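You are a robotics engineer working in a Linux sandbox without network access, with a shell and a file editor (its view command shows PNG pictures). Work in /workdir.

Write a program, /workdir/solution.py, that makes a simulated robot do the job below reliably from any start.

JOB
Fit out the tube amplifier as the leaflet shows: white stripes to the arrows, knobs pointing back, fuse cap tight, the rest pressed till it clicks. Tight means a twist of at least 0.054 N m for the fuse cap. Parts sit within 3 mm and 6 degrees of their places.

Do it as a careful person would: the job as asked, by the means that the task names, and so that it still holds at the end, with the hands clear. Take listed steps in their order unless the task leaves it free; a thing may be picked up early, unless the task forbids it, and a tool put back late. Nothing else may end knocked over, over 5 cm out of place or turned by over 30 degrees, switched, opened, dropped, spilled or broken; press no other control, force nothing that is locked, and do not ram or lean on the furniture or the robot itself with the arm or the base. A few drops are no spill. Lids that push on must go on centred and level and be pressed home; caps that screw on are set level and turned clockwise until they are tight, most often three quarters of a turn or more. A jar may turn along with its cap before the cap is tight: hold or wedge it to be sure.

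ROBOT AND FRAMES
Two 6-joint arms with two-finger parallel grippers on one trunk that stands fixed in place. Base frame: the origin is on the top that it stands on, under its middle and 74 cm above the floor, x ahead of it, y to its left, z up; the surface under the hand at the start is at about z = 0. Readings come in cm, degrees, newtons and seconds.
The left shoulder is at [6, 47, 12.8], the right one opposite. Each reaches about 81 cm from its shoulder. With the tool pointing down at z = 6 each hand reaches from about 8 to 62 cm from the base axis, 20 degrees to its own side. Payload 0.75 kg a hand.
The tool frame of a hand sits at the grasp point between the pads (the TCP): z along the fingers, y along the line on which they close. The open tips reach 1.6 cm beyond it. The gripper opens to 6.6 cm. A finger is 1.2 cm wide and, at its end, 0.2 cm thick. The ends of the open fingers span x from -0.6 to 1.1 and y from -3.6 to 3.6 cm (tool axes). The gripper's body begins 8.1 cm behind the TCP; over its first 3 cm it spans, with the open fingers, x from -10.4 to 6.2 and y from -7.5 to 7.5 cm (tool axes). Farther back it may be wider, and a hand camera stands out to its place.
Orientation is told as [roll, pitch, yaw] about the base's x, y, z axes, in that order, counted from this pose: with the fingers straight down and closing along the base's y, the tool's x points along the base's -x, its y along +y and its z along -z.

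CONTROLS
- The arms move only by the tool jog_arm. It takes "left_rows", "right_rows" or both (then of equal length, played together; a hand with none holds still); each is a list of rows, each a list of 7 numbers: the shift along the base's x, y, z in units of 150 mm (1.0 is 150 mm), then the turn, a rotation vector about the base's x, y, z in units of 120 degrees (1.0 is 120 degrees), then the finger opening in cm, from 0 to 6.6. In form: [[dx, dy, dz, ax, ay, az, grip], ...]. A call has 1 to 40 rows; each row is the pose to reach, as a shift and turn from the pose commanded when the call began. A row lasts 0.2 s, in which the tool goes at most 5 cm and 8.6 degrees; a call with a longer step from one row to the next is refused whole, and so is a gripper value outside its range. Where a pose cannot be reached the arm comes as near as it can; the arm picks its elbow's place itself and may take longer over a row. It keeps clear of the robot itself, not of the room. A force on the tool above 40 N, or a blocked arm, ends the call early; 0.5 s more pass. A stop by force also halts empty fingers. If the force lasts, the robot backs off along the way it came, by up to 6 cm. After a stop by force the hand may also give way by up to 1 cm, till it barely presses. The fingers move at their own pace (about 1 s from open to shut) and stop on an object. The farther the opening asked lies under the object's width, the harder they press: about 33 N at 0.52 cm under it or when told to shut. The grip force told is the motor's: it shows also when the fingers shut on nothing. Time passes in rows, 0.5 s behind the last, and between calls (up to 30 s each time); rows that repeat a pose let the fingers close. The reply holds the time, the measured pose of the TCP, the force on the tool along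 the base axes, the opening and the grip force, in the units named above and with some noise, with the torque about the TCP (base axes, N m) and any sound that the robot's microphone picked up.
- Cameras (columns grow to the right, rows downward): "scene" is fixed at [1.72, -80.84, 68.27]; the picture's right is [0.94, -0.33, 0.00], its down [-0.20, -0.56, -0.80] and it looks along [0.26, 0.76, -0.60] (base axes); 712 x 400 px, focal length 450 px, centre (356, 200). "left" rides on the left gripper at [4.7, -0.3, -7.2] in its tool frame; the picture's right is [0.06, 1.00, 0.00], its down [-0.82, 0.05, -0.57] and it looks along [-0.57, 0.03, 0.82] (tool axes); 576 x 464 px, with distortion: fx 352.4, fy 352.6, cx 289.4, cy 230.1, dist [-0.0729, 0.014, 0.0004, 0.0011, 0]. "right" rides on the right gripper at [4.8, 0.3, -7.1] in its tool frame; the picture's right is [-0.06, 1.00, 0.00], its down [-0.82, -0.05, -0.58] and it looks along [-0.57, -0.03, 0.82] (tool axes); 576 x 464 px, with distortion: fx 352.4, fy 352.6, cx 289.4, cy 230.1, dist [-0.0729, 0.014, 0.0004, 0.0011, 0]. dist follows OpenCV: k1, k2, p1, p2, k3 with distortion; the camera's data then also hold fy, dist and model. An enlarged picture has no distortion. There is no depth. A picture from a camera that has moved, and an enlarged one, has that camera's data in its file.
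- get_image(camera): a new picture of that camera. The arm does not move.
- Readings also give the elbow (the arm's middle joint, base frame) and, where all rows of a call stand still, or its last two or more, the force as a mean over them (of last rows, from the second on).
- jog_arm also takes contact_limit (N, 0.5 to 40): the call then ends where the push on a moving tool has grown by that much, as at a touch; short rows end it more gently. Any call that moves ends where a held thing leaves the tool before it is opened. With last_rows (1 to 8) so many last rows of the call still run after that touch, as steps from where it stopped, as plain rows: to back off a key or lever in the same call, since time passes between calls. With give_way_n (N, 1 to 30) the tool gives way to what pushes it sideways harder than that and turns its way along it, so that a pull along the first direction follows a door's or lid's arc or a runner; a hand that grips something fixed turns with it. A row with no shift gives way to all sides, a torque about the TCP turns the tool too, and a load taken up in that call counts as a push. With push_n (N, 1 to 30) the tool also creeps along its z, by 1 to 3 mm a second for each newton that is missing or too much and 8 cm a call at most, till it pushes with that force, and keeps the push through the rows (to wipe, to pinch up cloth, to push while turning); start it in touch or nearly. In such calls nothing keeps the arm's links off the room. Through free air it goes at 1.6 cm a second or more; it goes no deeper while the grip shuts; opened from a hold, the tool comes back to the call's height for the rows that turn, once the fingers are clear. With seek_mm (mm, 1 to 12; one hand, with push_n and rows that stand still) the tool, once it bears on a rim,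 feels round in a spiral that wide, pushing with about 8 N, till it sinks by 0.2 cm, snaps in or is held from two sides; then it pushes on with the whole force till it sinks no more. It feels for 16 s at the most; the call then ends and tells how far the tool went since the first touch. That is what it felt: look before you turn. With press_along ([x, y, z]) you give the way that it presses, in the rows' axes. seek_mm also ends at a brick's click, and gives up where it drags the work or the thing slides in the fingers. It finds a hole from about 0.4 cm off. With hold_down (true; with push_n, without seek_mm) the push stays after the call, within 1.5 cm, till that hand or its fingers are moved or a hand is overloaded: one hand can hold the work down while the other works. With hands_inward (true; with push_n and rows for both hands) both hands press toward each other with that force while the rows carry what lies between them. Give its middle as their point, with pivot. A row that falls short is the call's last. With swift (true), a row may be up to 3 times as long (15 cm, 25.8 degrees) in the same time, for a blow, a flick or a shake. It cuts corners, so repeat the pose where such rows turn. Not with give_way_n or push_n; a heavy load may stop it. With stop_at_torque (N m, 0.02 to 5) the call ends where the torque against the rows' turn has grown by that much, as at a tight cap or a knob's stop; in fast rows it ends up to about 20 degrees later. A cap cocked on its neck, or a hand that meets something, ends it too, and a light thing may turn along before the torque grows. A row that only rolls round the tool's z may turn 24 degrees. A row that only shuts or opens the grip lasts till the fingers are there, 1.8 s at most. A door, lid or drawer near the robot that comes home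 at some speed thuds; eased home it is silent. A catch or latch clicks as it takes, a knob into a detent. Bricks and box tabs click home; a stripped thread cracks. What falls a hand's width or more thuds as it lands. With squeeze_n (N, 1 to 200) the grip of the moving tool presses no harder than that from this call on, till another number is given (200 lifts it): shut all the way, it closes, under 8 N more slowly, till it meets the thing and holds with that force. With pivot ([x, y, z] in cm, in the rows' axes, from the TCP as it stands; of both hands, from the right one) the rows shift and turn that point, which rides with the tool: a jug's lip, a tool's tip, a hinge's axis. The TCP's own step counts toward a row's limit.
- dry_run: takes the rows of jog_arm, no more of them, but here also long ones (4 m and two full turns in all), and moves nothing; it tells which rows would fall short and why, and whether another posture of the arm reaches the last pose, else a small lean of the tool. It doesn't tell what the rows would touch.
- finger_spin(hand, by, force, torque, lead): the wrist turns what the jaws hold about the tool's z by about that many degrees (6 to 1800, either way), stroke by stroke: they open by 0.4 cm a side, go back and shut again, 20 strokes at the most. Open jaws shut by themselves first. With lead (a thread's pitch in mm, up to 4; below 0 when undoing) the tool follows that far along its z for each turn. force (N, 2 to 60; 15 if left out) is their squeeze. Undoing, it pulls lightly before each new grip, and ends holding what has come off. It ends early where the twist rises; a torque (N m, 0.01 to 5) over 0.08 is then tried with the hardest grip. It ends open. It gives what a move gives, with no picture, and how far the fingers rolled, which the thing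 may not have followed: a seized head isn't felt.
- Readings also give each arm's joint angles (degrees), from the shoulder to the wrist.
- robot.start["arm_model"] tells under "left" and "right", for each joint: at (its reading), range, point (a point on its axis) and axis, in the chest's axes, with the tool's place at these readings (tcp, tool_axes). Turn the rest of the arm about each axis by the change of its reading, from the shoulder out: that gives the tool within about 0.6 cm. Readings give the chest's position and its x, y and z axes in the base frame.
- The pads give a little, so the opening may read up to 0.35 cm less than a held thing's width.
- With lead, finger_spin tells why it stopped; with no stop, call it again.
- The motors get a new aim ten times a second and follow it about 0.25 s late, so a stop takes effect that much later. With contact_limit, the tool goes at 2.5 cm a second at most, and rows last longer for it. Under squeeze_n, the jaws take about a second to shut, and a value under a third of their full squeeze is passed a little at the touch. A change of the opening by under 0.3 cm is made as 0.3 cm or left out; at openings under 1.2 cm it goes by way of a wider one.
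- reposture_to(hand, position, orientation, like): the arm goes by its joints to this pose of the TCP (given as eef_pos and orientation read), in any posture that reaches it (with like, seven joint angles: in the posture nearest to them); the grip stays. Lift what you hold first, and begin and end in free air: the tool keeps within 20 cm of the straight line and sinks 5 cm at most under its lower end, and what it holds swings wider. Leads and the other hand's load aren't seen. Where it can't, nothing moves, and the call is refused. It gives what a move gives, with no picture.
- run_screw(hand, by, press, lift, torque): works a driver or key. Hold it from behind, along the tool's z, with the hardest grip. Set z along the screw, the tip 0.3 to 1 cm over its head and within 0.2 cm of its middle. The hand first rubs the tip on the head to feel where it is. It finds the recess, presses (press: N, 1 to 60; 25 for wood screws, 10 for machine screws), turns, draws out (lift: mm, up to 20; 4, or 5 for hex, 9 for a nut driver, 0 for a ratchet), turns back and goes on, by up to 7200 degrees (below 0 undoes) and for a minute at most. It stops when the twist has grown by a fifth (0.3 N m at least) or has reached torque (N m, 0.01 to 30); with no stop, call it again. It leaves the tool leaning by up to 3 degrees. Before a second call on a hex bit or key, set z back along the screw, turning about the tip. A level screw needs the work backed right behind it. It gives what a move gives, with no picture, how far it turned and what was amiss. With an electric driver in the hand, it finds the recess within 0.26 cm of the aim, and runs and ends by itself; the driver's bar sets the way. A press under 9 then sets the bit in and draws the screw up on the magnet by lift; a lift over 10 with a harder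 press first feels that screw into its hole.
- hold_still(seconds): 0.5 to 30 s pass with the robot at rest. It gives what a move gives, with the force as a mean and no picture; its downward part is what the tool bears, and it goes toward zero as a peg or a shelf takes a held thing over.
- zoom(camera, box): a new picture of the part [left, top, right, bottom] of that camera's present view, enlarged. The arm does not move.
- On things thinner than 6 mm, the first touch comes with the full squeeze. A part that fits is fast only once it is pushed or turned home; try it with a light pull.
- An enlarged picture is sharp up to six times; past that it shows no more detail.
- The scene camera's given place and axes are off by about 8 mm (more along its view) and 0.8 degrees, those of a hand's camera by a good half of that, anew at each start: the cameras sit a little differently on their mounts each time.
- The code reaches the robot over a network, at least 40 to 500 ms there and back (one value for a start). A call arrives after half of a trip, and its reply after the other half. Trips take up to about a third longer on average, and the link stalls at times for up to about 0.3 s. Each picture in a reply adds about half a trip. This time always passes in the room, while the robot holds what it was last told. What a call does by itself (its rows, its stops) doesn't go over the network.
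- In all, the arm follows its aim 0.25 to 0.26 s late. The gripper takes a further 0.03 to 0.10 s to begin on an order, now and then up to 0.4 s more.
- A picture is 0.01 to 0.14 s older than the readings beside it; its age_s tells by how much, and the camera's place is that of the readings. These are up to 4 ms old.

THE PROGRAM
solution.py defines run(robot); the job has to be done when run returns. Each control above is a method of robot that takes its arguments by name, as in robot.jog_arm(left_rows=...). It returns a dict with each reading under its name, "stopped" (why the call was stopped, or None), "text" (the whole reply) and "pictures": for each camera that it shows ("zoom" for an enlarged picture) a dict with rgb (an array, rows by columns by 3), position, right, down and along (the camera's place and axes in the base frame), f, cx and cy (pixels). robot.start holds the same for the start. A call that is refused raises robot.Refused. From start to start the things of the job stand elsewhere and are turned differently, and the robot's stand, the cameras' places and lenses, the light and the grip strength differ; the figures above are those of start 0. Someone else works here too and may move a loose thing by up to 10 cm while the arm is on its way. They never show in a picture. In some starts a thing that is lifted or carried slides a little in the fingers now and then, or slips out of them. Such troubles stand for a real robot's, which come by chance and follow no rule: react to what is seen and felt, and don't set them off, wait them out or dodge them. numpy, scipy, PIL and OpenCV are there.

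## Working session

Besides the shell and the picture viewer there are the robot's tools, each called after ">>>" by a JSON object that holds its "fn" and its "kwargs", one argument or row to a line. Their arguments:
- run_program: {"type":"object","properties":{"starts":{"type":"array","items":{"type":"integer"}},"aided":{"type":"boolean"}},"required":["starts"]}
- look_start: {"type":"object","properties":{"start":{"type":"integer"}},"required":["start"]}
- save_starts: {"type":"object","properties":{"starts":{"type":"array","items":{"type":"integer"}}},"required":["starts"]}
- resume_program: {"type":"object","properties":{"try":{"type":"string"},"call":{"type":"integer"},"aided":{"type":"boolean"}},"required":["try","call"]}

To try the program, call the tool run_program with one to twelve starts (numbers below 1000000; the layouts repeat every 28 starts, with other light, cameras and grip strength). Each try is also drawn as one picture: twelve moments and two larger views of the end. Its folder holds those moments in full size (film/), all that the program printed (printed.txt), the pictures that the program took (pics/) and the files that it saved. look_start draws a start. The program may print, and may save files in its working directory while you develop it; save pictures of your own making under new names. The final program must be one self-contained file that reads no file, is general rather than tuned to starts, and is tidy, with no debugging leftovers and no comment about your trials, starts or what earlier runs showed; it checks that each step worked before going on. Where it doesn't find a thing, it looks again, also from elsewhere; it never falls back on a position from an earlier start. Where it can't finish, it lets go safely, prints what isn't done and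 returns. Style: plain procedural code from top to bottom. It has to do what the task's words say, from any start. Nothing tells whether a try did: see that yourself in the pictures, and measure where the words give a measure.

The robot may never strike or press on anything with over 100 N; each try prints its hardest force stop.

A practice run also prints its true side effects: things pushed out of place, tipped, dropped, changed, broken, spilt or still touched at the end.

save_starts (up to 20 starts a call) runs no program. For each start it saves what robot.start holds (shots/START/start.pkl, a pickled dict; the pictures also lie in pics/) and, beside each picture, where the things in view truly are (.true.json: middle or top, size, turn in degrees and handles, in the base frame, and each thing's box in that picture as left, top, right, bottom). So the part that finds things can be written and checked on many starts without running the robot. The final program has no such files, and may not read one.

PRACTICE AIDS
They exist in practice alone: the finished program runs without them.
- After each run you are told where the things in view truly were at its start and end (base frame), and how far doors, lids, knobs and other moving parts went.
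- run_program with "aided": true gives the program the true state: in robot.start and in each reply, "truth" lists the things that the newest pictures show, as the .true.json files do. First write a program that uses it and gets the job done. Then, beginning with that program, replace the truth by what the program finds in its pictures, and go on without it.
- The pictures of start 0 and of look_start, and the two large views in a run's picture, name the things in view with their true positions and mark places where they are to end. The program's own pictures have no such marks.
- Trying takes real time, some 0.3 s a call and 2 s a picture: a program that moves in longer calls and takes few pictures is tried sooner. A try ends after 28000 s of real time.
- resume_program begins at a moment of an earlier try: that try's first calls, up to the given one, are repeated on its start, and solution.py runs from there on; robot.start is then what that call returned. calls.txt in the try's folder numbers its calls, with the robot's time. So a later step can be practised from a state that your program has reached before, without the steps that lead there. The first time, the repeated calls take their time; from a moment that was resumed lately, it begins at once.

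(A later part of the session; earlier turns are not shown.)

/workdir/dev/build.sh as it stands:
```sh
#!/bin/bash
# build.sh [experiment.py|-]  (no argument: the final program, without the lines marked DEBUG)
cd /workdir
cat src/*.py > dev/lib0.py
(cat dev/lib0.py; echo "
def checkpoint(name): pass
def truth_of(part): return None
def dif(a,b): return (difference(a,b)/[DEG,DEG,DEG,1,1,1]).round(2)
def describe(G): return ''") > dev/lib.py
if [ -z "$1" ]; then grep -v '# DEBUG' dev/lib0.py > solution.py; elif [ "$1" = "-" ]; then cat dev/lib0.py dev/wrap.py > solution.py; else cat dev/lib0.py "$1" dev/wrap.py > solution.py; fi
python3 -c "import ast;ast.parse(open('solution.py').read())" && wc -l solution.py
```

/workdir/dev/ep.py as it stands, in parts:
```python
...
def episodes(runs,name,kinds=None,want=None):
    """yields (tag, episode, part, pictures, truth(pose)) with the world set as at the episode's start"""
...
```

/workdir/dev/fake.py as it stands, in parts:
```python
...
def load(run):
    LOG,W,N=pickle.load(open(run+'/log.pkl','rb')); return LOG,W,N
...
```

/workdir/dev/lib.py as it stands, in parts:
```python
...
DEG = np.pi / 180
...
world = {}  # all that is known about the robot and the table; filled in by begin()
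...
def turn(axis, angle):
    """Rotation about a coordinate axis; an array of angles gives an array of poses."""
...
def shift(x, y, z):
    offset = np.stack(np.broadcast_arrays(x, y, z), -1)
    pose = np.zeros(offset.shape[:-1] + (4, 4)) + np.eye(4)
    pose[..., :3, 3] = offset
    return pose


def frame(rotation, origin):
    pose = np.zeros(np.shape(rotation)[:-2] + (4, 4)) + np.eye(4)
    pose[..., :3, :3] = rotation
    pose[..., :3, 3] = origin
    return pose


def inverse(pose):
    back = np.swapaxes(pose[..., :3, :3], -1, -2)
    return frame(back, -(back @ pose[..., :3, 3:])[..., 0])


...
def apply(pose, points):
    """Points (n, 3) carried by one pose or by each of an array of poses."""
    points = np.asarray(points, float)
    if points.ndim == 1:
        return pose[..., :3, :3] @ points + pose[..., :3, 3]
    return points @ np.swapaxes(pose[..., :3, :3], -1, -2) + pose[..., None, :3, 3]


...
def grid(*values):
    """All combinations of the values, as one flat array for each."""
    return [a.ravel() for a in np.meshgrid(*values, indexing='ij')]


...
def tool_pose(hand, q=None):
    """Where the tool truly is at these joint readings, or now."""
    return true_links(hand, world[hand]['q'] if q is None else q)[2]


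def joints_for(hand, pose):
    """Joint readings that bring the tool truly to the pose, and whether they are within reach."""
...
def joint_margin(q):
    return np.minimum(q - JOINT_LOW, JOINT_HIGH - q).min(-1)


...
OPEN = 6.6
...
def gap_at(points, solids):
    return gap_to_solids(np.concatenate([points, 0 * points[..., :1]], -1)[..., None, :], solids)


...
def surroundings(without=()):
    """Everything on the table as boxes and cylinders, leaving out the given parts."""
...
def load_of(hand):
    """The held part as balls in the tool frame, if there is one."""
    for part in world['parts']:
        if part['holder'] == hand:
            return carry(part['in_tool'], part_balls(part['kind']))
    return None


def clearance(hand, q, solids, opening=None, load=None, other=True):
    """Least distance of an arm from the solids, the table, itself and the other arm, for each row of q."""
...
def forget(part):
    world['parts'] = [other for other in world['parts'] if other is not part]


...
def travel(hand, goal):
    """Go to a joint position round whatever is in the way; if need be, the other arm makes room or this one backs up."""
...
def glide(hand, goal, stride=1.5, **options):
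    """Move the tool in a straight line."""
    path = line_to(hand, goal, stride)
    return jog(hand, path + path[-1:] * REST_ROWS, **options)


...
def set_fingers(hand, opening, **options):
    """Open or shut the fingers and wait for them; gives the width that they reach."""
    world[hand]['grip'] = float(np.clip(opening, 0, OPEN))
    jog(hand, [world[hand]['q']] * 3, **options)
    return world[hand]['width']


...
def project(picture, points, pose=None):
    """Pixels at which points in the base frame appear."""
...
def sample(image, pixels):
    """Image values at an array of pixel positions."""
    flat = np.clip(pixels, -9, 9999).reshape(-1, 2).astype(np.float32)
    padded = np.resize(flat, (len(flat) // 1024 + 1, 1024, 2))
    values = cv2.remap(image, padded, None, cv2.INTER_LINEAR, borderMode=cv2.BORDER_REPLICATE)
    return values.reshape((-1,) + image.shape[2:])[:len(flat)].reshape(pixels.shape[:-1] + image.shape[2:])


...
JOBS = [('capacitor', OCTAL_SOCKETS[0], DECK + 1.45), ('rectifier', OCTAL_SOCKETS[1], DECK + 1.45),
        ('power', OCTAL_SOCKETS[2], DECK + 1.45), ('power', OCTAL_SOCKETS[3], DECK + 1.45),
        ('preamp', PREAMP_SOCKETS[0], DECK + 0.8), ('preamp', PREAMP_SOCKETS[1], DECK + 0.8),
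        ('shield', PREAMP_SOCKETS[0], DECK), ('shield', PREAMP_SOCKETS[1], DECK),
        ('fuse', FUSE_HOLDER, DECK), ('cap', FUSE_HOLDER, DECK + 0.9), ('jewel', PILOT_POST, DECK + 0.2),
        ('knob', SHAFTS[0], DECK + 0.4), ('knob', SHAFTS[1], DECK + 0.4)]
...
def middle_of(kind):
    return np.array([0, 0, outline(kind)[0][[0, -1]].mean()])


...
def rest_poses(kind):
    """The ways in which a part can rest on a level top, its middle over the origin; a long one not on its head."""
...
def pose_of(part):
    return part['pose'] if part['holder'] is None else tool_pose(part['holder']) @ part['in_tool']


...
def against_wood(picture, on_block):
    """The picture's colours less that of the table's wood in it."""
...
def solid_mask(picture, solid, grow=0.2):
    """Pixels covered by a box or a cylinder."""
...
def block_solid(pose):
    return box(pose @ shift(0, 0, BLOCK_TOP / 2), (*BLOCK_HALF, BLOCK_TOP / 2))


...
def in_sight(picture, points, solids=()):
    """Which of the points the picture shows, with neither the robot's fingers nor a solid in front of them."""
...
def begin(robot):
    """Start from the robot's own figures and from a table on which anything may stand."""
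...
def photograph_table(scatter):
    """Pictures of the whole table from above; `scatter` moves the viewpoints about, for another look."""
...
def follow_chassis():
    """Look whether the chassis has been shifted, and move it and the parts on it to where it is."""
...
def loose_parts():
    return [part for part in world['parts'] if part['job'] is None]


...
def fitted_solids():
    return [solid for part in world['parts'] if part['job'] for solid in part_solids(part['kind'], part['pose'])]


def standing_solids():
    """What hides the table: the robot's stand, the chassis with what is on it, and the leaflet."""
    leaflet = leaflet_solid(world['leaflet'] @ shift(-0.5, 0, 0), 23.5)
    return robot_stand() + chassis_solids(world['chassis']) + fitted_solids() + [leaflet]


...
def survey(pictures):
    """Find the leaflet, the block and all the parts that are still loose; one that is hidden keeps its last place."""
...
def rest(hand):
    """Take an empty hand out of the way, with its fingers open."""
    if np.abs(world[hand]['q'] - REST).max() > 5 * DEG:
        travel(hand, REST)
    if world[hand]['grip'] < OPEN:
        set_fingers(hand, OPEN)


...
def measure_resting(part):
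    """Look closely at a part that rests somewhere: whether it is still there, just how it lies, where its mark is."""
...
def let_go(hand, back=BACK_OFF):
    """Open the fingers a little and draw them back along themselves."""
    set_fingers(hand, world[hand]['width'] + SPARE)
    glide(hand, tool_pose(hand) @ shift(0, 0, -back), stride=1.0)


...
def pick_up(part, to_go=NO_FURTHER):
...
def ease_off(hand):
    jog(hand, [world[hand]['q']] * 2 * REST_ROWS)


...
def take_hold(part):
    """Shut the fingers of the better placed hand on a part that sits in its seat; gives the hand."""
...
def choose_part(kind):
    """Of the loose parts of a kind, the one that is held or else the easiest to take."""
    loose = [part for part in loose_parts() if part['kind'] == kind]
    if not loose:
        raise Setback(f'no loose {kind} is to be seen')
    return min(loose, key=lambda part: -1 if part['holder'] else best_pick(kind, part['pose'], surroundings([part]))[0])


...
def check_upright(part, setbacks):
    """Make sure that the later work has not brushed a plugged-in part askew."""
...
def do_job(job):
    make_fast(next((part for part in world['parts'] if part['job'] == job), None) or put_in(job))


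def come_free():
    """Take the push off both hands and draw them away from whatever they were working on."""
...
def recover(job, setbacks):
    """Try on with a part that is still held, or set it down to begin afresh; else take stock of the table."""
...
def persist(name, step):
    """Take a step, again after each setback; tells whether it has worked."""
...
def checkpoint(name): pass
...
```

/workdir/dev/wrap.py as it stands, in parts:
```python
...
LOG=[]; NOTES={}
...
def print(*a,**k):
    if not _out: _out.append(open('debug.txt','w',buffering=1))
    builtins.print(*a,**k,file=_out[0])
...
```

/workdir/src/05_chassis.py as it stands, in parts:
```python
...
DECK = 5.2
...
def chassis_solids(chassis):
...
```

```bash
cd /workdir/dev; cat > e21.py <<'E'
def truths(tag):
    for e in LOG[::-1][:40]:
        if isinstance(e[2],dict):
            for t in e[2].get('truth') or []:
                if t['name'].startswith(tag): return t['name'][:12],t['centre'],t.get('tilt'),t.get('yaw')
def drop(kind,place=None):
    part=choose_part(kind); measure_resting(part); pick_up(part); hand=part['holder']
    if place is not None:
        rng=np.random.default_rng(int(abs(world['chassis'][0,3])*1000))
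        poses=frame(Rotation.random(400,rng).as_matrix(),np.tile(place,(400,1)))@shift(*-middle_of(kind))
        q,ok=joints_for(hand,poses@inverse(part['in_tool'])); ok&=joint_margin(q)>5*DEG
        q=q[ok]; q=q[clearance(hand,q,surroundings(),load=load_of(hand),other=False)>2]
        travel(hand,q[0])
    print('dropping',kind,apply(pose_of(part),middle_of(kind)),pose_of(part)[2,2]); forget(part); set_fingers(hand,OPEN); come_free(); rest(hand)
def experiment(robot):
    global seat_of
    begin(robot); persist('ready',get_ready)
    def job(j):
        def step(n):
            if n: recover(j,n)
            do_job(j)
        ok=persist(j[0],step); world.update(clicked=False,tried=[],misses=[]); return ok
    job(JOBS[0]); part=[p for p in world['parts'] if p['job']][0]
    def tilt(n):
        hand=take_hold(part); seat=part['pose']; pivot=shift(*seat[:3,3]); part.update(holder=None)
        glide(hand,pivot@turn(X,8*DEG)@inverse(pivot)@tool_pose(hand)); ease_off(hand); let_go(hand,3)
    persist('tilt',tilt); persist('upright',lambda n:check_upright(part,n))
    good=seat_of; count=[0]
    real=globals()['put_in']
    def wrong(j):
        global seat_of
        if count[0]==0: seat_of=lambda j:good(j)@turn(Z,11*DEG)
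        try: return real(j)
        finally: seat_of=good; count[0]+=1
    globals()['put_in']=wrong
    job(JOBS[-1]); globals()['put_in']=real
    c=world['chassis']
    for kind,place in (('fuse',None),('jewel',None),('power',apply(c,(4,2,17))),('shield',apply(c,(-6,-3,16))),('cap',apply(c,(9,-4,14)))):
        persist('drop '+kind,lambda n:drop(kind,place) if n==0 else None)
    checkpoint('dropped')
    persist('survey',lambda n:survey(photograph_table(6)))
    for p in loose_parts(): print(p['kind'],apply(p['pose'],middle_of(p['kind'])),p['pose'][2,2].round(2))
    for t in('glass fuse','pilot','fuse cap'): print(truths(t))
    persist('chassis',lambda n:follow_chassis())
E
./build.sh dev/e21.py
```

```text
2584 solution.py
```

>>> {"fn": "run_program", "kwargs": {
  "starts": [0,1,2,3,4,7],
  "aided": true
}}

```text
start 0: the program ran to its end; ended at 1192 s after 497 calls; force stops 0; side effects: none; picture: runs/047_start0/film.png
truly, at the start (base frame, cm): amplifier chassis middle [26.2, -7.9, 5.9], turned -90.0 degrees; filter capacitor middle [3.2, 14.8, 1.8], turned 171.0 degrees; brown-based rectifier tube middle [29.6, 37.3, 2.1], turned -75.0 degrees; black-based power tube middle [44.5, 12.7, 1.6], turned 1.0 degrees; black-based power tube middle [43.8, -3.6, 1.6], turned -173.0 degrees; small preamp tube middle [23.8, 42.3, 1.0], turned 7.0 degrees; small preamp tube middle [42.8, 29.4, 1.0], turned 47.0 degrees; tube shield middle [27.4, -33.0, 1.4], turned 84.0 degrees; tube shield middle [37.3, -44.6, 1.4], turned -74.0 degrees; fuse cap middle [18.7, -37.1, 1.4], turned 50.0 degrees; pilot lamp jewel middle [4.3, -12.3, 0.9], turned 55.0 degrees; pointer knob middle [41.9, -19.4, 1.0], turned 128.0 degrees; pointer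 knob middle [17.4, -30.4, 1.0], turned -108.0 degrees; drilled tube block middle [29.0, 24.5, 1.0], turned -90.0 degrees; amplifier leaflet middle [59.9, -2.6, 13.3], turned -89.0 degrees
truly, at the end (base frame, cm): amplifier chassis middle [26.2, -7.9, 5.9], turned -90.0 degrees; filter capacitor middle [32.9, -18.0, 9.5], turned -93.0 degrees; brown-based rectifier tube middle [29.6, 37.3, 2.1], turned -75.0 degrees; black-based power tube middle [28.7, -12.2, 6.9], turned 48.0 degrees; black-based power tube middle [43.8, -3.6, 1.6], turned -173.0 degrees; small preamp tube middle [23.8, 42.3, 1.0], turned 7.0 degrees; tube shield middle [24.0, -2.9, 6.7], turned 52.0 degrees; tube shield middle [37.3, -44.6, 1.4], turned -74.0 degrees; fuse cap middle [21.9, -8.9, 6.3], turned -14.0 degrees; pilot lamp jewel middle [4.5, -12.2, 0.9], turned 56.0 degrees; pointer knob middle [41.9, -19.4, 1.0], turned 128.0 degrees; pointer knob middle [19.6, -3.9, 6.6], turned -91.0 degrees; drilled tube block middle [29.0, 24.5, 1.0], turned -90.0 degrees
5 -12.31   4.92] 0.9999924503184631 | dropping power [ 27.44 -11.86  17.38] 0.21913175290953565 | dropping shield [22.59 -1.52 16.12] 0.21329525625179077 | dropping cap [ 21.83 -16.79  13.79] 0.22521672071194454 | rectifier [29.19 37.65  2.11] 0.09 | power [43.59 -3.48  1.61] -0.02 | shield [ 37.41 -44.44   1.4 ] 0.0 | preamp [42.34 29.73  1.04] 0.0 | preamp [23.15 42.48  1.04] 0.0 | jewel [  4.29 -12.15   0.92] 1.0 | knob [ 41.78 -19.17   1.  ] 1.0 | fuse [21.  24.6  2. ] 1.0 | calls 498 cpu 77 rss 292

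start 1: the program ran to its end; ended at 1223 s after 499 calls; force stops 0; side effects: none; picture: runs/047_start1/film.png
truly, at the start (base frame, cm): amplifier chassis middle [22.5, -8.0, 5.9], turned -90.0 degrees; filter capacitor middle [8.6, 30.9, 1.8], turned -49.0 degrees; brown-based rectifier tube middle [37.1, -5.8, 2.1], turned -132.0 degrees; black-based power tube middle [39.3, 1.3, 1.6], turned -138.0 degrees; black-based power tube middle [40.4, 15.3, 1.6], turned -104.0 degrees; small preamp tube middle [38.2, 6.5, 1.0], turned 8.0 degrees; small preamp tube middle [30.8, 33.0, 1.0], turned -134.0 degrees; tube shield middle [37.4, -26.4, 1.4], turned -163.0 degrees; tube shield middle [42.9, -45.6, 1.4], turned -82.0 degrees; fuse cap middle [45.1, -35.7, 1.4], turned -107.0 degrees; pilot lamp jewel middle [9.4, -24.0, 0.9], turned 140.0 degrees; pointer knob middle [20.0, -29.5, 1.0], turned 65.0 degrees; drilled tube block middle [22.5, 20.1, 1.0], turned -67.0 degrees; amplifier leaflet middle [54.7, -5.0, 13.3], turned -90.0 degrees
truly, at the end (base frame, cm): amplifier chassis middle [22.5, -8.0, 5.9], turned -90.0 degrees; glass fuse middle [14.6, 16.5, 2.3], turned -62.0 degrees; filter capacitor middle [29.2, -18.0, 9.5], turned -91.0 degrees; brown-based rectifier tube middle [37.1, -5.8, 2.1], turned -132.0 degrees; black-based power tube middle [39.3, 1.3, 1.6], turned -138.0 degrees; black-based power tube middle [26.0, -16.0, 6.8], turned -63.0 degrees; small preamp tube middle [38.2, 6.5, 1.0], turned 8.0 degrees; small preamp tube middle [30.8, 33.0, 1.0], turned -134.0 degrees; tube shield middle [37.4, -26.4, 1.4], turned -163.0 degrees; tube shield middle [19.8, -1.0, 6.7], turned -1.0 degrees; fuse cap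 middle [16.8, -15.4, 6.6], turned 7.0 degrees; pilot lamp jewel middle [7.3, -20.9, 0.9], turned -68.0 degrees; pointer knob middle [15.9, -4.0, 6.6], turned -90.0 degrees; pointer knob middle [22.2, -42.5, 1.0], turned 107.0 degrees; drilled tube block middle [22.5, 20.1, 1.0], turned -67.0 degrees
9521645 | dropping jewel [  9.11 -24.08   4.75] 0.9999702384931405 | dropping power [ 23.97 -12.02  17.32] 0.019817046101904528 | dropping shield [18.57 -1.96 15.91] 0.17293417230344657 | dropping cap [ 18.1  -16.66  13.91] 0.16949681431946126 | rectifier [36.55 -5.47  2.11] 0.09 | power [39.37  1.12  1.61] -0.02 | shield [ 37.33 -26.07   1.4 ] 0.0 | preamp [37.44  6.74  1.04] 0.0 | preamp [30.06 33.37  1.04] 0.0 | knob [ 22.14 -42.33   1.  ] 1.0 | fuse [14.86 17.31  2.  ] 1.0 | calls 500 cpu 88 rss 307

start 2: the program ran to its end; ended at 1090 s after 455 calls; force stops 0; side effects: none; picture: runs/047_start2/film.png
truly, at the start (base frame, cm): amplifier chassis middle [31.6, -7.5, 5.9], turned -89.0 degrees; filter capacitor middle [41.4, 33.8, 1.8], turned 91.0 degrees; brown-based rectifier tube middle [54.6, 21.2, 2.1], turned 45.0 degrees; black-based power tube middle [17.6, 32.6, 1.6], turned -124.0 degrees; black-based power tube middle [48.2, -12.2, 1.6], turned -100.0 degrees; small preamp tube middle [21.5, 18.5, 1.0], turned -104.0 degrees; small preamp tube middle [21.1, 13.0, 1.0], turned 53.0 degrees; tube shield middle [35.6, -41.0, 1.4], turned 148.0 degrees; tube shield middle [52.4, -39.1, 1.4], turned -158.0 degrees; fuse cap middle [29.6, -30.8, 1.4], turned 71.0 degrees; pilot lamp jewel middle [40.5, -26.7, 0.9], turned -72.0 degrees; pointer knob middle [48.7, -19.5, 1.0], turned -33.0 degrees; drilled tube block middle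 [33.0, 18.6, 1.0], turned -86.0 degrees; amplifier leaflet middle [66.0, -12.0, 13.3], turned -86.0 degrees
truly, at the end (base frame, cm): amplifier chassis middle [31.6, -7.5, 5.9], turned -89.0 degrees; filter capacitor middle [38.4, -17.4, 9.5], turned -90.0 degrees; brown-based rectifier tube middle [54.6, 21.2, 2.1], turned 45.0 degrees; black-based power tube middle [17.6, 32.6, 1.6], turned -124.0 degrees; black-based power tube middle [52.3, -15.9, 1.6], turned -104.0 degrees; small preamp tube middle [21.5, 18.5, 1.0], turned -104.0 degrees; small preamp tube middle [21.1, 13.0, 1.0], turned 53.0 degrees; tube shield middle [27.8, -7.9, 6.7], turned -171.0 degrees; tube shield middle [52.4, -39.1, 1.4], turned -158.0 degrees; fuse cap middle [10.8, -20.9, 1.1], turned 35.0 degrees; pilot lamp jewel middle [34.4, -30.3, 0.9], turned -55.0 degrees; pointer knob middle [24.9, -3.6, 6.6], turned -90.0 degrees; pointer knob middle [16.6, -36.1, 1.0], turned -75.0 degrees; drilled tube block middle [33.0, 18.6, 1.0], turned -86.0 degrees
6 | drop power: the power is no longer where it was seen | dropping shield [27.55 -1.35 16.2 ] -0.8260280433617879 | dropping cap [ 26.73 -16.69  13.95] 0.035107411906302906 | rectifier [54.02 21.21  2.11] 0.09 | power [17.1  32.64  1.61] -0.02 | power [ 52.14 -15.85   1.61] -0.02 | shield [ 52.18 -39.1    1.4 ] 0.0 | preamp [20.93 18.6   1.04] 0.0 | preamp [20.32 12.78  1.04] 0.0 | knob [ 16.2  -36.15   1.  ] 1.0 | cap [ 10.31 -20.96   1.35] 1.0 | fuse [24.42 17.87  2.  ] 1.0 | calls 456 cpu 82 rss 289

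start 3: the program ran to its end; ended at 1186 s after 525 calls; force stops 0; side effects: none; picture: runs/047_start3/film.png
truly, at the start (base frame, cm): amplifier chassis middle [33.3, -12.3, 5.9], turned -179.0 degrees; glass fuse middle [26.5, 19.5, 2.0], turned -90.0 degrees; filter capacitor middle [55.4, 11.8, 1.8], turned -40.0 degrees; brown-based rectifier tube middle [43.7, 4.7, 2.1], turned 92.0 degrees; black-based power tube middle [23.4, 5.6, 1.6], turned 39.0 degrees; black-based power tube middle [47.5, 25.3, 1.6], turned 16.0 degrees; small preamp tube middle [24.7, 31.5, 1.0], turned 67.0 degrees; small preamp tube middle [32.3, 29.9, 1.0], turned 14.0 degrees; tube shield middle [29.4, -36.5, 1.4], turned 141.0 degrees; tube shield middle [34.9, -27.8, 1.4], turned 12.0 degrees; fuse cap middle [49.3, -45.1, 1.4], turned -161.0 degrees; pilot lamp jewel middle [36.8, -43.8, 0.9], turned -8.0 degrees; pointer knob middle [23.0, -27.3, 1.0], turned 12.0 degrees; pointer knob middle [44.7, -34.7, 1.0], turned -62.0 degrees; drilled tube block middle [34.0, 19.5, 1.0], turned -90.0 degrees; amplifier leaflet middle [65.9, -16.6, 13.3], turned -95.0 degrees
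truly, at the end (base frame, cm): amplifier chassis middle [33.3, -12.3, 5.9], turned -179.0 degrees; glass fuse middle [26.5, 20.4, 2.9], turned -90.0 degrees; filter capacitor middle [23.4, -19.3, 9.7], turned -180.0 degrees; brown-based rectifier tube middle [43.7, 4.7, 2.1], turned 91.0 degrees; black-based power tube middle [23.3, 6.6, 1.6], turned 46.0 degrees; black-based power tube middle [47.5, 25.3, 1.6], turned 16.0 degrees; small preamp tube middle [24.7, 31.5, 1.0], turned 67.0 degrees; small preamp tube middle [32.3, 29.9, 1.0], turned 14.0 degrees; tube shield middle [39.5, -9.4, 6.6], turned 122.0 degrees; tube shield middle [34.9, -27.8, 1.4], turned 12.0 degrees; fuse cap middle [21.9, -8.0, 6.6], turned 20.0 degrees; pilot lamp jewel middle [31.7, -43.5, 0.9], turned 176.0 degrees; pointer knob middle [23.0, -27.3, 1.0], turned 12.0 degrees; pointer knob middle [37.2, -5.6, 6.6], turned -179.0 degrees; drilled tube block middle [34.0, 19.5, 1.0], turned -90.0 degrees
6741689964 | drop power: the power slipped out of the fingers | dropping shield [39.35 -8.82 15.96] -0.44848828996721746 | dropping cap [24.26 -8.43 14.01] 0.19781245285692792 | rectifier [43.75  4.82  2.11] 0.09 | power [47.29 25.6   1.61] -0.02 | power [23.07  6.65  1.61] -0.02 | shield [ 34.88 -27.83   1.4 ] 0.0 | preamp [32.04 29.98  1.04] 0.0 | preamp [24.55 31.62  1.04] 0.0 | jewel [ 32.03 -43.51   0.9 ] -0.53 | knob [ 23.13 -27.31   1.  ] 1.0 | fuse [26.4 19.6  2. ] 1.0 | calls 526 cpu 84 rss 297

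start 4: the program ran to its end; ended at 1582 s after 622 calls; force stops 1, the hardest at 42 N; side effects: none; picture: runs/047_start4/film.png
truly, at the start (base frame, cm): amplifier chassis middle [34.7, -1.4, 5.9], turned -90.0 degrees; filter capacitor middle [13.9, 19.1, 1.8], turned -146.0 degrees; brown-based rectifier tube middle [28.2, 38.8, 2.1], turned 122.0 degrees; black-based power tube middle [21.7, 34.2, 4.8], turned 144.0 degrees; black-based power tube middle [42.1, 35.5, 1.6], turned 164.0 degrees; small preamp tube middle [15.4, 33.3, 1.0], turned 102.0 degrees; small preamp tube middle [43.1, 22.5, 1.0], turned -82.0 degrees; tube shield middle [25.5, -29.5, 1.4], turned -12.0 degrees; tube shield middle [9.3, -33.1, 1.4], turned -15.0 degrees; fuse cap middle [19.3, -32.9, 1.4], turned 84.0 degrees; pilot lamp jewel middle [20.6, 6.5, 0.9], turned 23.0 degrees; pointer knob middle [41.1, -26.7, 1.0], turned 139.0 degrees; pointer knob middle [51.7, -21.2, 1.0], turned 85.0 degrees; drilled tube block middle [29.0, 24.5, 1.0], turned -90.0 degrees; amplifier leaflet middle [60.4, 6.9, 13.3], turned -89.0 degrees
truly, at the end (base frame, cm): amplifier chassis middle [34.7, -1.4, 5.9], turned -90.0 degrees; filter capacitor middle [41.5, -11.4, 9.6], turned -90.0 degrees; brown-based rectifier tube middle [28.2, 38.8, 2.1], turned 122.0 degrees; black-based power tube middle [48.8, -13.0, 1.6], turned -16.0 degrees; black-based power tube middle [42.1, 35.5, 1.6], turned 164.0 degrees; small preamp tube middle [15.4, 33.3, 1.0], turned 102.0 degrees; small preamp tube middle [43.1, 22.5, 1.0], turned -82.0 degrees; tube shield middle [30.4, 5.1, 6.7], turned 20.0 degrees; tube shield middle [9.3, -33.1, 1.4], turned -15.0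 degrees; fuse cap middle [32.2, -11.5, 6.3], turned 37.0 degrees; pilot lamp jewel middle [21.6, 4.7, 0.9], turned 147.0 degrees; pointer knob middle [41.1, -26.7, 1.0], turned 139.0 degrees; pointer knob middle [28.1, 2.6, 6.6], turned -90.0 degrees; drilled tube block middle [29.0, 24.5, 1.0], turned -90.0 degrees
8109 | dropping power [37.31 -5.64 16.97] 0.047489218338180546 | dropping shield [32.17  4.6  16.07] -0.544193399073769 | dropping cap [ 31.1  -10.29  13.92] 0.4911895531090273 | rectifier [29.03 38.71  2.11] 0.09 | power [42.88 35.33  1.61] -0.02 | power [ 48.98 -13.89   1.61] -0.02 | shield [  9.63 -33.26   1.4 ] 0.0 | preamp [43.83 22.41  1.04] 0.0 | preamp [16.16 33.14  1.04] 0.0 | knob [ 41.74 -26.83   1.  ] 1.0 | cap [16.11 50.43  1.35] 1.0 | fuse [22.   24.33  2.  ] 1.0 | calls 623 cpu 82 rss 301

start 7: the program ran to its end; ended at 1250 s after 506 calls; force stops 0; side effects: none; picture: runs/047_start7/film.png
truly, at the start (base frame, cm): amplifier chassis middle [32.5, -8.0, 5.9], turned -90.0 degrees; glass fuse middle [27.2, 18.5, 2.0], turned -89.0 degrees; filter capacitor middle [14.3, 32.6, 1.8], turned 121.0 degrees; brown-based rectifier tube middle [34.7, 35.5, 2.1], turned -178.0 degrees; black-based power tube middle [48.9, 19.1, 1.6], turned -70.0 degrees; black-based power tube middle [10.7, 21.5, 1.6], turned 61.0 degrees; small preamp tube middle [41.6, 36.4, 1.0], turned -114.0 degrees; small preamp tube middle [47.4, 23.9, 1.0], turned -16.0 degrees; tube shield middle [49.8, -1.5, 1.4], turned -83.0 degrees; tube shield middle [9.4, -19.7, 1.4], turned 122.0 degrees; fuse cap middle [15.2, -28.6, 1.4], turned -4.0 degrees; pilot lamp jewel middle [23.6, -36.0, 0.9], turned -14.0 degrees; pointer knob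 middle [11.1, -12.4, 1.0], turned -167.0 degrees; pointer knob middle [30.2, -34.5, 1.0], turned -179.0 degrees; drilled tube block middle [34.7, 18.7, 1.0], turned -89.0 degrees; amplifier leaflet middle [66.5, -14.6, 13.3], turned -91.0 degrees
truly, at the end (base frame, cm): amplifier chassis middle [32.5, -8.0, 5.9], turned -90.0 degrees; filter capacitor middle [39.2, -18.0, 9.5], turned -90.0 degrees; brown-based rectifier tube middle [34.7, 35.5, 2.1], turned -178.0 degrees; black-based power tube middle [48.9, 19.1, 1.6], turned -70.0 degrees; black-based power tube middle [35.5, -12.3, 6.8], turned 15.0 degrees; small preamp tube middle [41.6, 36.4, 1.0], turned -114.0 degrees; small preamp tube middle [47.4, 23.9, 1.0], turned -16.0 degrees; tube shield middle [49.8, -1.5, 1.4], turned -83.0 degrees; tube shield middle [32.2, 2.0, 6.7], turned -65.0 degrees; fuse cap middle [29.9, -16.3, 6.3], turned 59.0 degrees; pilot lamp jewel middle [27.5, -32.6, 0.9], turned 48.0 degrees; pointer knob middle [25.9, -4.0, 6.6], turned -90.0 degrees; pointer knob middle [30.2, -34.5, 1.0], turned -179.0 degrees; drilled tube block middle [34.7, 18.8, 1.0], turned -89.0 degrees
2.22  17.25] 0.4242063915192135 | dropping shield [29.71 -1.72 16.19] 0.14187662398208387 | dropping cap [ 28.33 -17.06  13.79] 0.6722064304950913 | rectifier [34.82 35.58  2.11] 0.09 | power [49.18 19.44  1.61] -0.02 | power [-3.95 -7.2   4.8 ] 1.0 | shield [50.09 -1.56  1.4 ] 0.0 | preamp [41.74 36.67  1.04] 0.0 | preamp [47.19 24.13  1.04] 0.0 | jewel [ 27.76 -32.54   0.95] 0.0 | knob [ 30.55 -34.52   1.  ] 1.0 | cap [ 43.29 -15.48   1.35] 1.0 | fuse [27.2  18.47  2.  ] 1.0 | calls 507 cpu 87 rss 306
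```

```bash
cd /workdir/runs; for s in 0 1 2 3 4 7; do echo "#### $s"; sed -n '/^== tilt/,/^== drop fuse/p' 047_start$s/debug.txt | grep -v "relook\|rest fit\|checkpoint\|dab\|^   [0-9]" | cut -c1-150; done
```

```text
#### 0
== tilt 0
== upright 0
  stands 0.83 [ 1.24 -1.   -1.51  0.01  0.03 -0.02] [-0.06  0.03  0.02] t2 y-92
== knob 0
  pick right h1.4/t0/a0 1.2 0.9
  hover right 0.4 [73. 22. 84. -3. 74. 60.]
  held 0.79 0.0 [-0.32 -0.84  0.05 -0.04 -0.01  0.02] [ 0.04  0.14 -0.04] t1 y-79
  [224 jog_arm] None heard: snap
  stands 0.85 [ 0.48 -0.6  10.95  0.    0.06  0.08] [ 0.11  0.05 -0.07] t0 y-79
  stands 0.86 [ 0.59 -1.13 10.54  0.01  0.06  0.08] [ 0.11  0.06 -0.08] t0 y-79
  [251 jog_arm] None heard: pop
  pulled [-0.03 -0.13  4.1 ] [ 1.1 -1.  -2.2] False
knob: the knob does not point back
== knob 1
  chassis [12, 9] [ 0.    0.    0.04 -0.01  0.02  0.  ]
  set down [10.7  7.3  0. ] 1.0
  held 0.88 0.8 [ 0.15  0.85  0.3   0.03 -0.07 -0.04] [0.11 0.18 0.03] t1 y-155
  pick left h1.4/t0/a0 1.2 0.9
  hover left 0.3 [-75.  37.  58.  -0.  83. -74.]
  held 0.85 0.2 [ 0.49  1.94  0.29 -0.04  0.02  0.02] [0.08 0.05 0.1 ] t1 y-90
  [324 jog_arm] None heard: snap
  stands 0.86 [ 0.66 -0.46 -0.4   0.01  0.06  0.07] [ 0.1   0.05 -0.07] t0 y-91
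== drop fuse 0
#### 1
== tilt 0
== upright 0
  stands 0.84 [ 0.76 -0.53 -0.98 -0.03 -0.06  0.01] [ 0.06  0.09 -0.01] t1 y-91
== knob 0
  pick right h1.4/t0/a180 1.2 0.8
  hover right 0.4 [  77.   19.   88.    0.   73. -116.]
  held 0.78 -0.4 [ 1.01 -6.07  0.81  0.04  0.07 -0.23] [0.21 0.11 0.13] t4 y-79
  [228 jog_arm] None heard: snap
  stands 0.86 [ 0.87  0.91 10.51 -0.03 -0.01  0.02] [ 0.11  0.13 -0.02] t0 y-79
  stands 0.85 [ 1.14  1.76 10.62  0.01 -0.    0.03] [ 0.05  0.12 -0.03] t0 y-79
  [255 jog_arm] None heard: pop
  pulled [0.09 0.14 3.89] [ 0.6 -0.7 -1.3] False
knob: the knob does not point back
== knob 1
  chassis [11, 7] [ 0.    0.   -0.03 -0.   -0.01  0.  ]
  set down [10.  12.9  0. ] 1.0
  held 0.82 0.3 [-0.33  1.51 -0.21 -0.02 -0.03  0.01] [0.18 0.11 0.07] t1 y152
  pick left h1.4/t0/a165 1.2 0.8
  hover left 0.4 [-79.  34.  63.  -4.  80. 114.]
  held 0.86 -3.6 [-0.34 -0.47 -0.25  0.01 -0.02 -0.01] [ 0.1   0.13 -0.05] t1 y-94
  [326 jog_arm] None heard: snap
  stands 0.86 [-0.15  1.47  0.33 -0.03 -0.01  0.  ] [ 0.1   0.11 -0.  ] t0 y-90
== drop fuse 0
#### 2
== tilt 0
== upright 0
  stands 0.85 [ 1.2  -1.6   0.   -0.04 -0.06  0.03] [ 0.05  0.11 -0.02] t2 y-90
== knob 0
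  pick right h1.4/t0/a330 1.2 0.8
  hover right 0.3 [67. 25. 78. -0. 76. 86.]
  held 0.83 1.5 [ 1.36 -0.84 -0.42 -0.07  0.06 -0.03] [0.05 0.08 0.05] t1 y-77
  [212 jog_arm] None heard: snap
  stands 0.85 [-0.   -1.28 10.46  0.01  0.04  0.  ] [ 0.08  0.08 -0.  ] t0 y-78
  stands 0.85 [ 0.8  -1.58 10.12 -0.02  0.03  0.05] [ 0.12  0.1  -0.05] t0 y-78
  [238 jog_arm] None heard: pop
  pulled [0.03 0.06 3.9 ] [ 0.4  0.6 -1.4] False
knob: the knob does not point back
== knob 1
  chassis [11, 18] [ 0.    0.   -0.04 -0.02 -0.01  0.  ]
  set down [10.   7.3  0. ] 1.0
  held 0.84 1.9 [-0.22  0.49 -0.01 -0.04 -0.   -0.01] [ 0.17  0.17 -0.03] t2 y154
  pick left h1.4/t0/a30 1.2 0.8
  hover left 0.4 [ -70.   40.   52.    0.   85. -102.]
  held 0.86 -0.2 [-0.98 -0.18 -0.08 -0.02 -0.06  0.01] [ 0.06  0.15 -0.05] t1 y-89
  [316 jog_arm] None heard: snap
  stands 0.86 [ 0.68 -0.65 -1.08  0.    0.02  0.04] [ 0.07  0.11 -0.04] t0 y-90
== drop fuse 0
#### 3
== tilt 0
== upright 0
  stands 0.82 [ 5.68  0.02  0.    0.03 -0.06  0.04] [ 0.05 -0.18  0.07] t6 y-180
upright: it stood askew
== upright 1
  stands 0.82 [0.05 0.08 0.   0.02 0.05 0.14] [ 0.06 -0.17  0.06] t0 y-180
== knob 0
  pick right h1.4/t0/a345 1.2 0.8
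  hover right 0.3 [ 53.  35.  61.  -2.  84. 148.]
  held 0.78 1.3 [ 0.44  0.28 -0.34  0.04  0.06  0.02] [-0.02 -0.09 -0.04] t1 y-167
  [247 jog_arm] None heard: snap
  stands 0.86 [ 0.37 -0.33 11.03 -0.09 -0.01  0.09] [ 0.22 -0.05 -0.09] t0 y-168
  stands 0.86 [ 0.09 -1.08 10.69 -0.06 -0.    0.08] [ 0.2  -0.06 -0.08] t0 y-168
  [273 jog_arm] None heard: pop
  pulled [-0.    0.08  3.94] [-0.1 -1.2 -0.5] False
knob: the knob does not point back
== knob 1
  chassis [10, 14] [ 0.    0.   -0.03 -0.01 -0.01  0.  ]
  set down [12.8  5.9  0. ] 1.0
  held 0.82 -0.1 [-0.18  0.66 -0.1   0.05 -0.02 -0.05] [ 0.13 -0.11  0.03] t1 y-135
  pick right h1.4/t0/a0 1.2 0.8
  hover right 0.4 [ 53.  35.  61.  -2.  84. 144.]
  held 0.82 0.2 [ 1.33  0.35 -0.11 -0.02  0.1  -0.02] [ 0.07 -0.1   0.07] t1 y-180
  [358 jog_arm] None heard: snap
  stands 0.86 [ 0.07 -0.73 -0.34 -0.04 -0.01  0.07] [ 0.17 -0.06 -0.07] t0 y-179
== drop fuse 0
#### 4
== tilt 0
== upright 0
  stands 0.87 [ 0.85 -0.18  0.    0.03 -0.06  0.13] [ 0.08  0.1  -0.03] t1 y-90
== knob 0
  pick right h1.4/t0/a180 1.2 0.8
  hover right 0.3 [  64.   41.   51.    4.   90. -126.]
  held 0.83 -0.7 [-0.04 -0.57  0.39 -0.02  0.03 -0.03] [ 0.12  0.09 -0.01] t1 y-79
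  [349 jog_arm] None heard: snap
  stands 0.84 [-0.69 -0.51 11.29  0.04  0.03 -0.  ] [0.07 0.06 0.  ] t0 y-79
  stands 0.84 [-0.9  -0.31 11.24  0.03  0.03  0.01] [ 0.07  0.06 -0.01] t0 y-79
  [375 jog_arm] None heard: pop
  pulled [0.09 0.14 3.96] [-0.4 -0.7 -1.6] False
knob: the knob does not point back
== knob 1
  chassis [9, 10] [ 0.    0.    0.03 -0.    0.03  0.  ]
  set down [10.   6.6  0. ] 1.0
  held 0.84 -0.2 [ 0.37  0.25  0.22 -0.06 -0.04  0.17] [ 0.16  0.2  -0.16] t1 y-5
  pick left h1.4/t0/a180 1.2 0.9
  hover left 0.3 [-63.  30.  71.  -0.  81. 118.]
  held 0.78 -0.4 [-0.11 -0.95  0.21  0.02  0.03 -0.04] [0.05 0.14 0.07] t0 y-90
  [446 jog_arm] None heard: snap
  stands 0.86 [-0.69 -0.89  0.18  0.08  0.02  0.01] [ 0.04  0.07 -0.01] t0 y-90
== drop fuse 0
#### 7
== tilt 0
== upright 0
  stands 0.84 [ 0.41 -1.39  0.    0.   -0.07  0.1 ] [ 0.07  0.09 -0.1 ] t2 y-90
== knob 0
  pick right h1.4/t0/a30 1.2 0.8
  hover right 0.3 [64. 25. 77.  1. 78. 26.]
  held 0.87 0.2 [-0.53  1.05 -0.48 -0.02  0.02 -0.04] [0.1  0.05 0.  ] t0 y-79
  [227 jog_arm] None heard: snap
  stands 0.85 [ 0.26 -1.09 10.06 -0.01  0.04  0.06] [ 0.12  0.06 -0.06] t0 y-79
  stands 0.87 [ 0.56 -0.88  9.53 -0.04  0.03  0.07] [ 0.16  0.08 -0.07] t0 y-79
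  [255 jog_arm] None heard: pop
  pulled [ 0.05 -0.03  4.08] [ 0.4  1.7 -0.4] False
knob: the knob does not point back
== knob 1
  chassis [15, 9] [ 0.    0.   -0.06 -0.   -0.    0.  ]
  set down [10.   5.2  0. ] 1.0
  held 0.81 1.1 [-0.6  -0.94 -0.16 -0.   -0.01 -0.05] [0.16 0.06 0.03] t1 y-113
  pick right h1.4/t0/a180 1.2 0.9
  hover right 0.3 [  65.   25.   78.    1.   78. -113.]
  held 0.8 0.5 [ 0.38  0.2  -0.72  0.13  0.08  0.14] [ 0.05  0.06 -0.05] t2 y-91
  [344 jog_arm] None heard: snap
  stands 0.86 [ 0.26 -0.73 -0.36 -0.03  0.03  0.05] [ 0.14  0.08 -0.05] t0 y-90
== drop fuse 0
```

```bash
cd /workdir/dev; cat data.py | head -40; cat > t92.py <<'E'
from data import *
import glob
ims=[]
for s in (0,1,3,4,7,2):
    F=sorted(glob.glob(f'/workdir/runs/047_start{s}/pics/*.png')); F=[f for f in F if 'scene' not in f]
    ims.append(cv2.resize(cv2.imread(F[-2]),None,fx=.8,fy=.8))
cv2.imwrite('/workdir/view/a.png',np.vstack([np.hstack(ims[:3]),np.hstack(ims[3:6])]))
E
rm -f ../view/a.png; python3 t92.py
```

```text
from fake import *
RUNS=['013_start0','013_start3']+['014_start%d'%n for n in (1,4,6,9,11,12,21,22,24)]
KIND={'fil':'capacitor','bro':'rectifier','bla':'power','sma':'preamp','tub':'shield','fus':'cap','pil':'jewel','poi':'knob','gla':'fuse','dri':'block','amp':'amp'}
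def opened(run):
    r=Replay('/workdir/runs/'+run); r.restore(); T=r.N['truth']
    ch=[t for t in T if 'chassis' in t['name']][0]
    W=world['chassis']@inverse(shift(*ch['centre'][:2],0)@turn(Z,ch['yaw']*DEG))
    for t in T: t['at']=apply(W,t['centre']); t['kind']='leaflet' if 'leaf' in t['name'] else KIND[t['name'][:3]]
    return r,T
def at_checkpoint(run,name):
    """Replay of a (possibly resumed) run, with the world of a checkpoint; gives replay, LOG index of the checkpoint"""
    r=Replay('/workdir/runs/'+run); n,W=pickle.load(open(f'/workdir/runs/{run}/cp_{name}.pkl','rb'))
    world.clear(); world.update(W); world.update(robot=r,marks=deck_marks(draw_deck()),passes={},grasps={})
    for h in HANDS: world[h]['lens']['rgb']=np.zeros((464,576,3),np.uint8)
    world.setdefault('clicks',0); world.setdefault('tried',[])
    for p in world['parts']: p.setdefault('width',0)
    total=len(open(f'/workdir/runs/{run}/calls.txt').read().strip().split('\n')); base=total-(len(r.LOG)-1)
    return r,n-base
```

View /workdir/view/a.png

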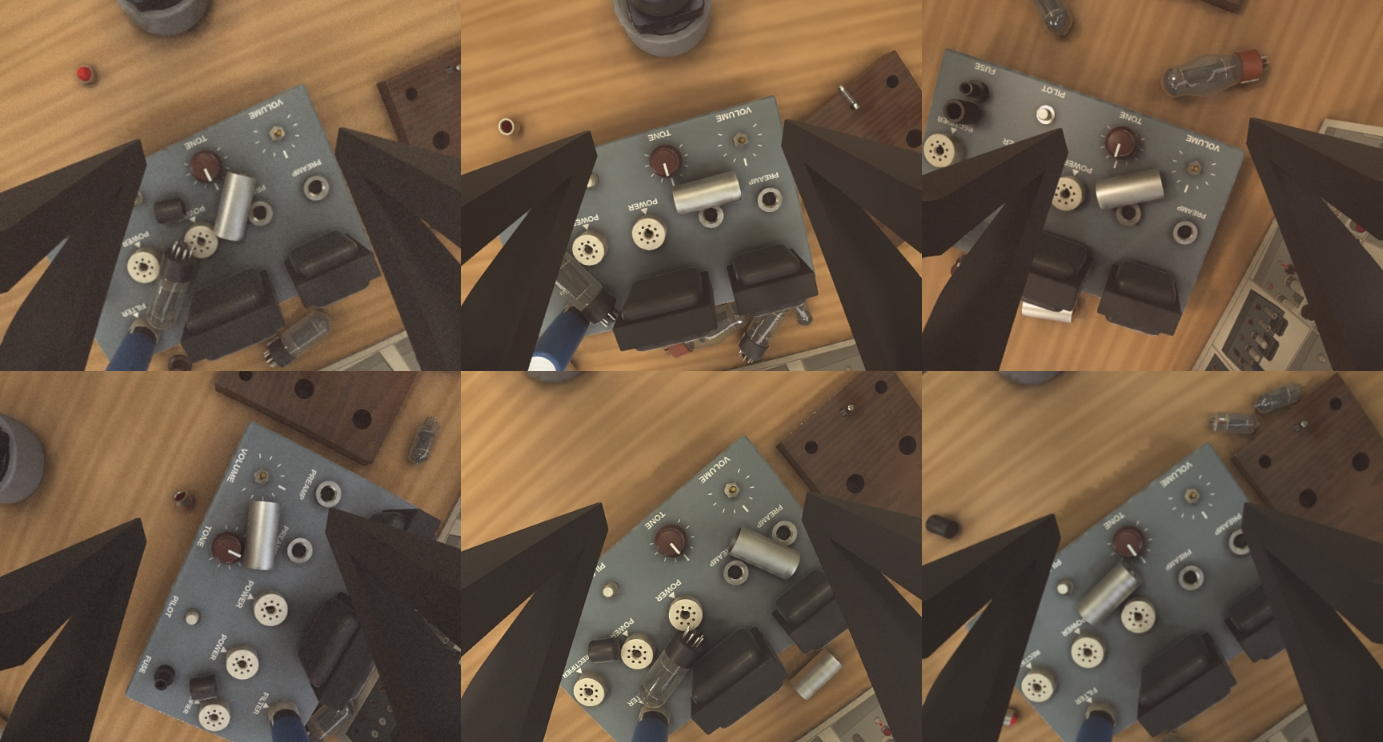

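```bash
cd /workdir/dev; cat t86.py; sed -n 1,200p ../src/05_chassis.py | grep -n "chassis_solids" -A14 | head -40; cat > t93.py <<'E'
from ep import *
for tag,e,part,P,truth in episodes('047_*','survey',want=lambda e:e['call']>200):
    run=tag.split(':')[0].replace('/','_start'); LOG=pickle.load(open(f'/workdir/runs/{run}/log.pkl','rb'))[0]
    T={}
    for x in LOG[e['call']-40:]:
        if isinstance(x[2],dict):
            for t in x[2].get('truth') or []:
                if t['name'].startswith(('glass','pilot')) or t['centre'][2]>5.95 and t['name'].startswith(('black','tube sh','fuse cap')): T[t['name'][:6]]=(t['centre'],t.get('tilt'))
    C=[]
    for p in P:
        s=apply(world['chassis'],np.c_[(*grid(np.arange(-15,15,.7),np.arange(-9,9,.7),[DECK]),)]); s=s[gap_at(s+(0,0,.5),chassis_solids(world['chassis'])[1:])>.5]
        s=s[in_sight(p,s+(0,0,.1),chassis_solids(world['chassis'])[1:]+fitted_solids())]
        if len(s)>50: C.append(sample(against_wood(p,solid_mask(p,block_solid(world['block']))),project(p,s)))
    C=np.vstack(C); print(tag,T,'\n   ',np.percentile(C,(10,50,90),axis=0).T.round(2).tolist())
E
OMP_NUM_THREADS=1 python3 t93.py
```

```text
from ep import *
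import lib
from t61 import judge
fr=lib.find_resting; S={}
def spy(kind,views,spots):
    f=fr(kind,views,spots); S.setdefault(kind,[]).append(round(float(max([s for p,s in f],default=0)),2)); return f
lib.find_resting=spy
for tag,e,part,P,truth in episodes(sys.argv[1],'survey',want=lambda e:e['call']<100 or len(sys.argv)>2):
    S.clear()
    try: survey(P); judge(e,tag+' '+' '.join(f'{k[:3]}{min(v)}' for k,v in S.items()))
    except Setback as x: print(tag,x)
047/0:486 {'black-': ([28.7, -12.2, 6.9], 92), 'tube s': ([24.0, -2.9, 6.7], 90), 'pilot ': ([4.5, -12.2, 0.9], 0), 'fuse c': ([21.9, -8.9, 6.3], 89), 'glass ': ([21.5, 24.4, 2.0], 0)} 
    [[-0.28, -0.25, -0.18], [-0.35, -0.32, -0.24], [-0.53, -0.13, 0.13]]
047/1:488 {'glass ': ([14.6, 16.5, 2.3], 90), 'black-': ([26.0, -16.0, 6.8], 91), 'tube s': ([19.8, -1.0, 6.7], 90), 'fuse c': ([16.8, -15.4, 6.6], 180), 'pilot ': ([7.3, -20.9, 0.9], 180)} 
    [[-0.3, -0.27, -0.21], [-0.4, -0.36, -0.27], [-0.49, -0.11, 0.08]]
047/2:445 {'tube s': ([27.8, -7.9, 6.7], 90), 'fuse c': ([27.3, -16.7, 14.0], 88), 'pilot ': ([34.4, -30.3, 0.9], 98), 'glass ': ([25.4, 18.0, 2.0], 0)} 
    [[-0.29, -0.26, -0.22], [-0.38, -0.34, -0.27], [-0.37, -0.07, 0.17]]
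047/3:515 {'tube s': ([39.5, -9.4, 6.6], 90), 'fuse c': ([21.9, -8.0, 6.6], 180), 'pilot ': ([31.7, -43.5, 0.9], 135), 'glass ': ([26.5, 20.4, 2.9], 46)} 
    [[-0.28, -0.26, -0.23], [-0.35, -0.32, -0.29], [-0.34, -0.13, 0.09]]
047/4:612 {'tube s': ([30.4, 5.1, 6.7], 90), 'fuse c': ([32.2, -11.5, 6.3], 89), 'pilot ': ([21.6, 4.7, 0.9], 135), 'glass ': ([21.5, 24.5, 2.0], 0)} 
    [[-0.3, -0.28, -0.23], [-0.41, -0.37, -0.3], [-0.3, -0.05, 0.17]]
047/7:495 {'black-': ([35.5, -12.3, 6.8], 91), 'tube s': ([32.2, 2.0, 6.7], 90), 'fuse c': ([29.9, -16.3, 6.3], 89), 'pilot ': ([27.5, -32.6, 0.9], 88), 'glass ': ([27.2, 18.6, 2.0], 0)} 
    [[-0.29, -0.27, -0.21], [-0.35, -0.33, -0.26], [-0.47, -0.12, 0.17]]
```

```bash
cd /workdir/dev; cat > t94.py <<'E'
from ep import *
rows=[]
for tag,e,part,P,truth in episodes('047_*','survey',want=lambda e:e['call']>200):
    run=tag.split(':')[0].replace('/','_start'); LOG=pickle.load(open(f'/workdir/runs/{run}/log.pkl','rb'))[0]
    T=[t for x in LOG if isinstance(x[2],dict) for t in x[2].get('truth') or []]
    ch=[t for t in T if 'chassis' in t['name']][0]; M=world['chassis']@shift(-.1,.3,0)@inverse(shift(*ch['centre'][:2],0)@turn(Z,ch['yaw']*DEG))
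    row=[]
    for name in ('pilot','glass'):
        at=apply(M,[t for t in T if t['name'].startswith(name)][-1]['centre']); k=0
        for p in P:
            if in_sight(p,at[None]+(0,0,1),standing_solids())[0] and k<4:
                u=project(p,at); row.append(cv2.resize(cv2.getRectSubPix(p['rgb'],(40,40),tuple(map(float,u))),(160,160),interpolation=cv2.INTER_CUBIC)); k+=1
        row+=[np.zeros((160,160,3),np.uint8)]*(4-k)
    rows.append(np.hstack(row))
cv2.imwrite('/workdir/view/a.png',np.vstack(rows)[:,:,::-1])
print([ (round(np.arccos(r[2,2])/DEG)) for r in rest_poses('jewel')],[ (round(np.arccos(r[2,2])/DEG)) for r in rest_poses('knob')],[ (round(np.arccos(r[2,2])/DEG)) for r in rest_poses('cap')])
E
rm -f ../view/a.png; OMP_NUM_THREADS=1 python3 t94.py
```

```text
[0, 90, 122, 139, 180] [0, 106, 128, 180] [0, 90, 174]
```

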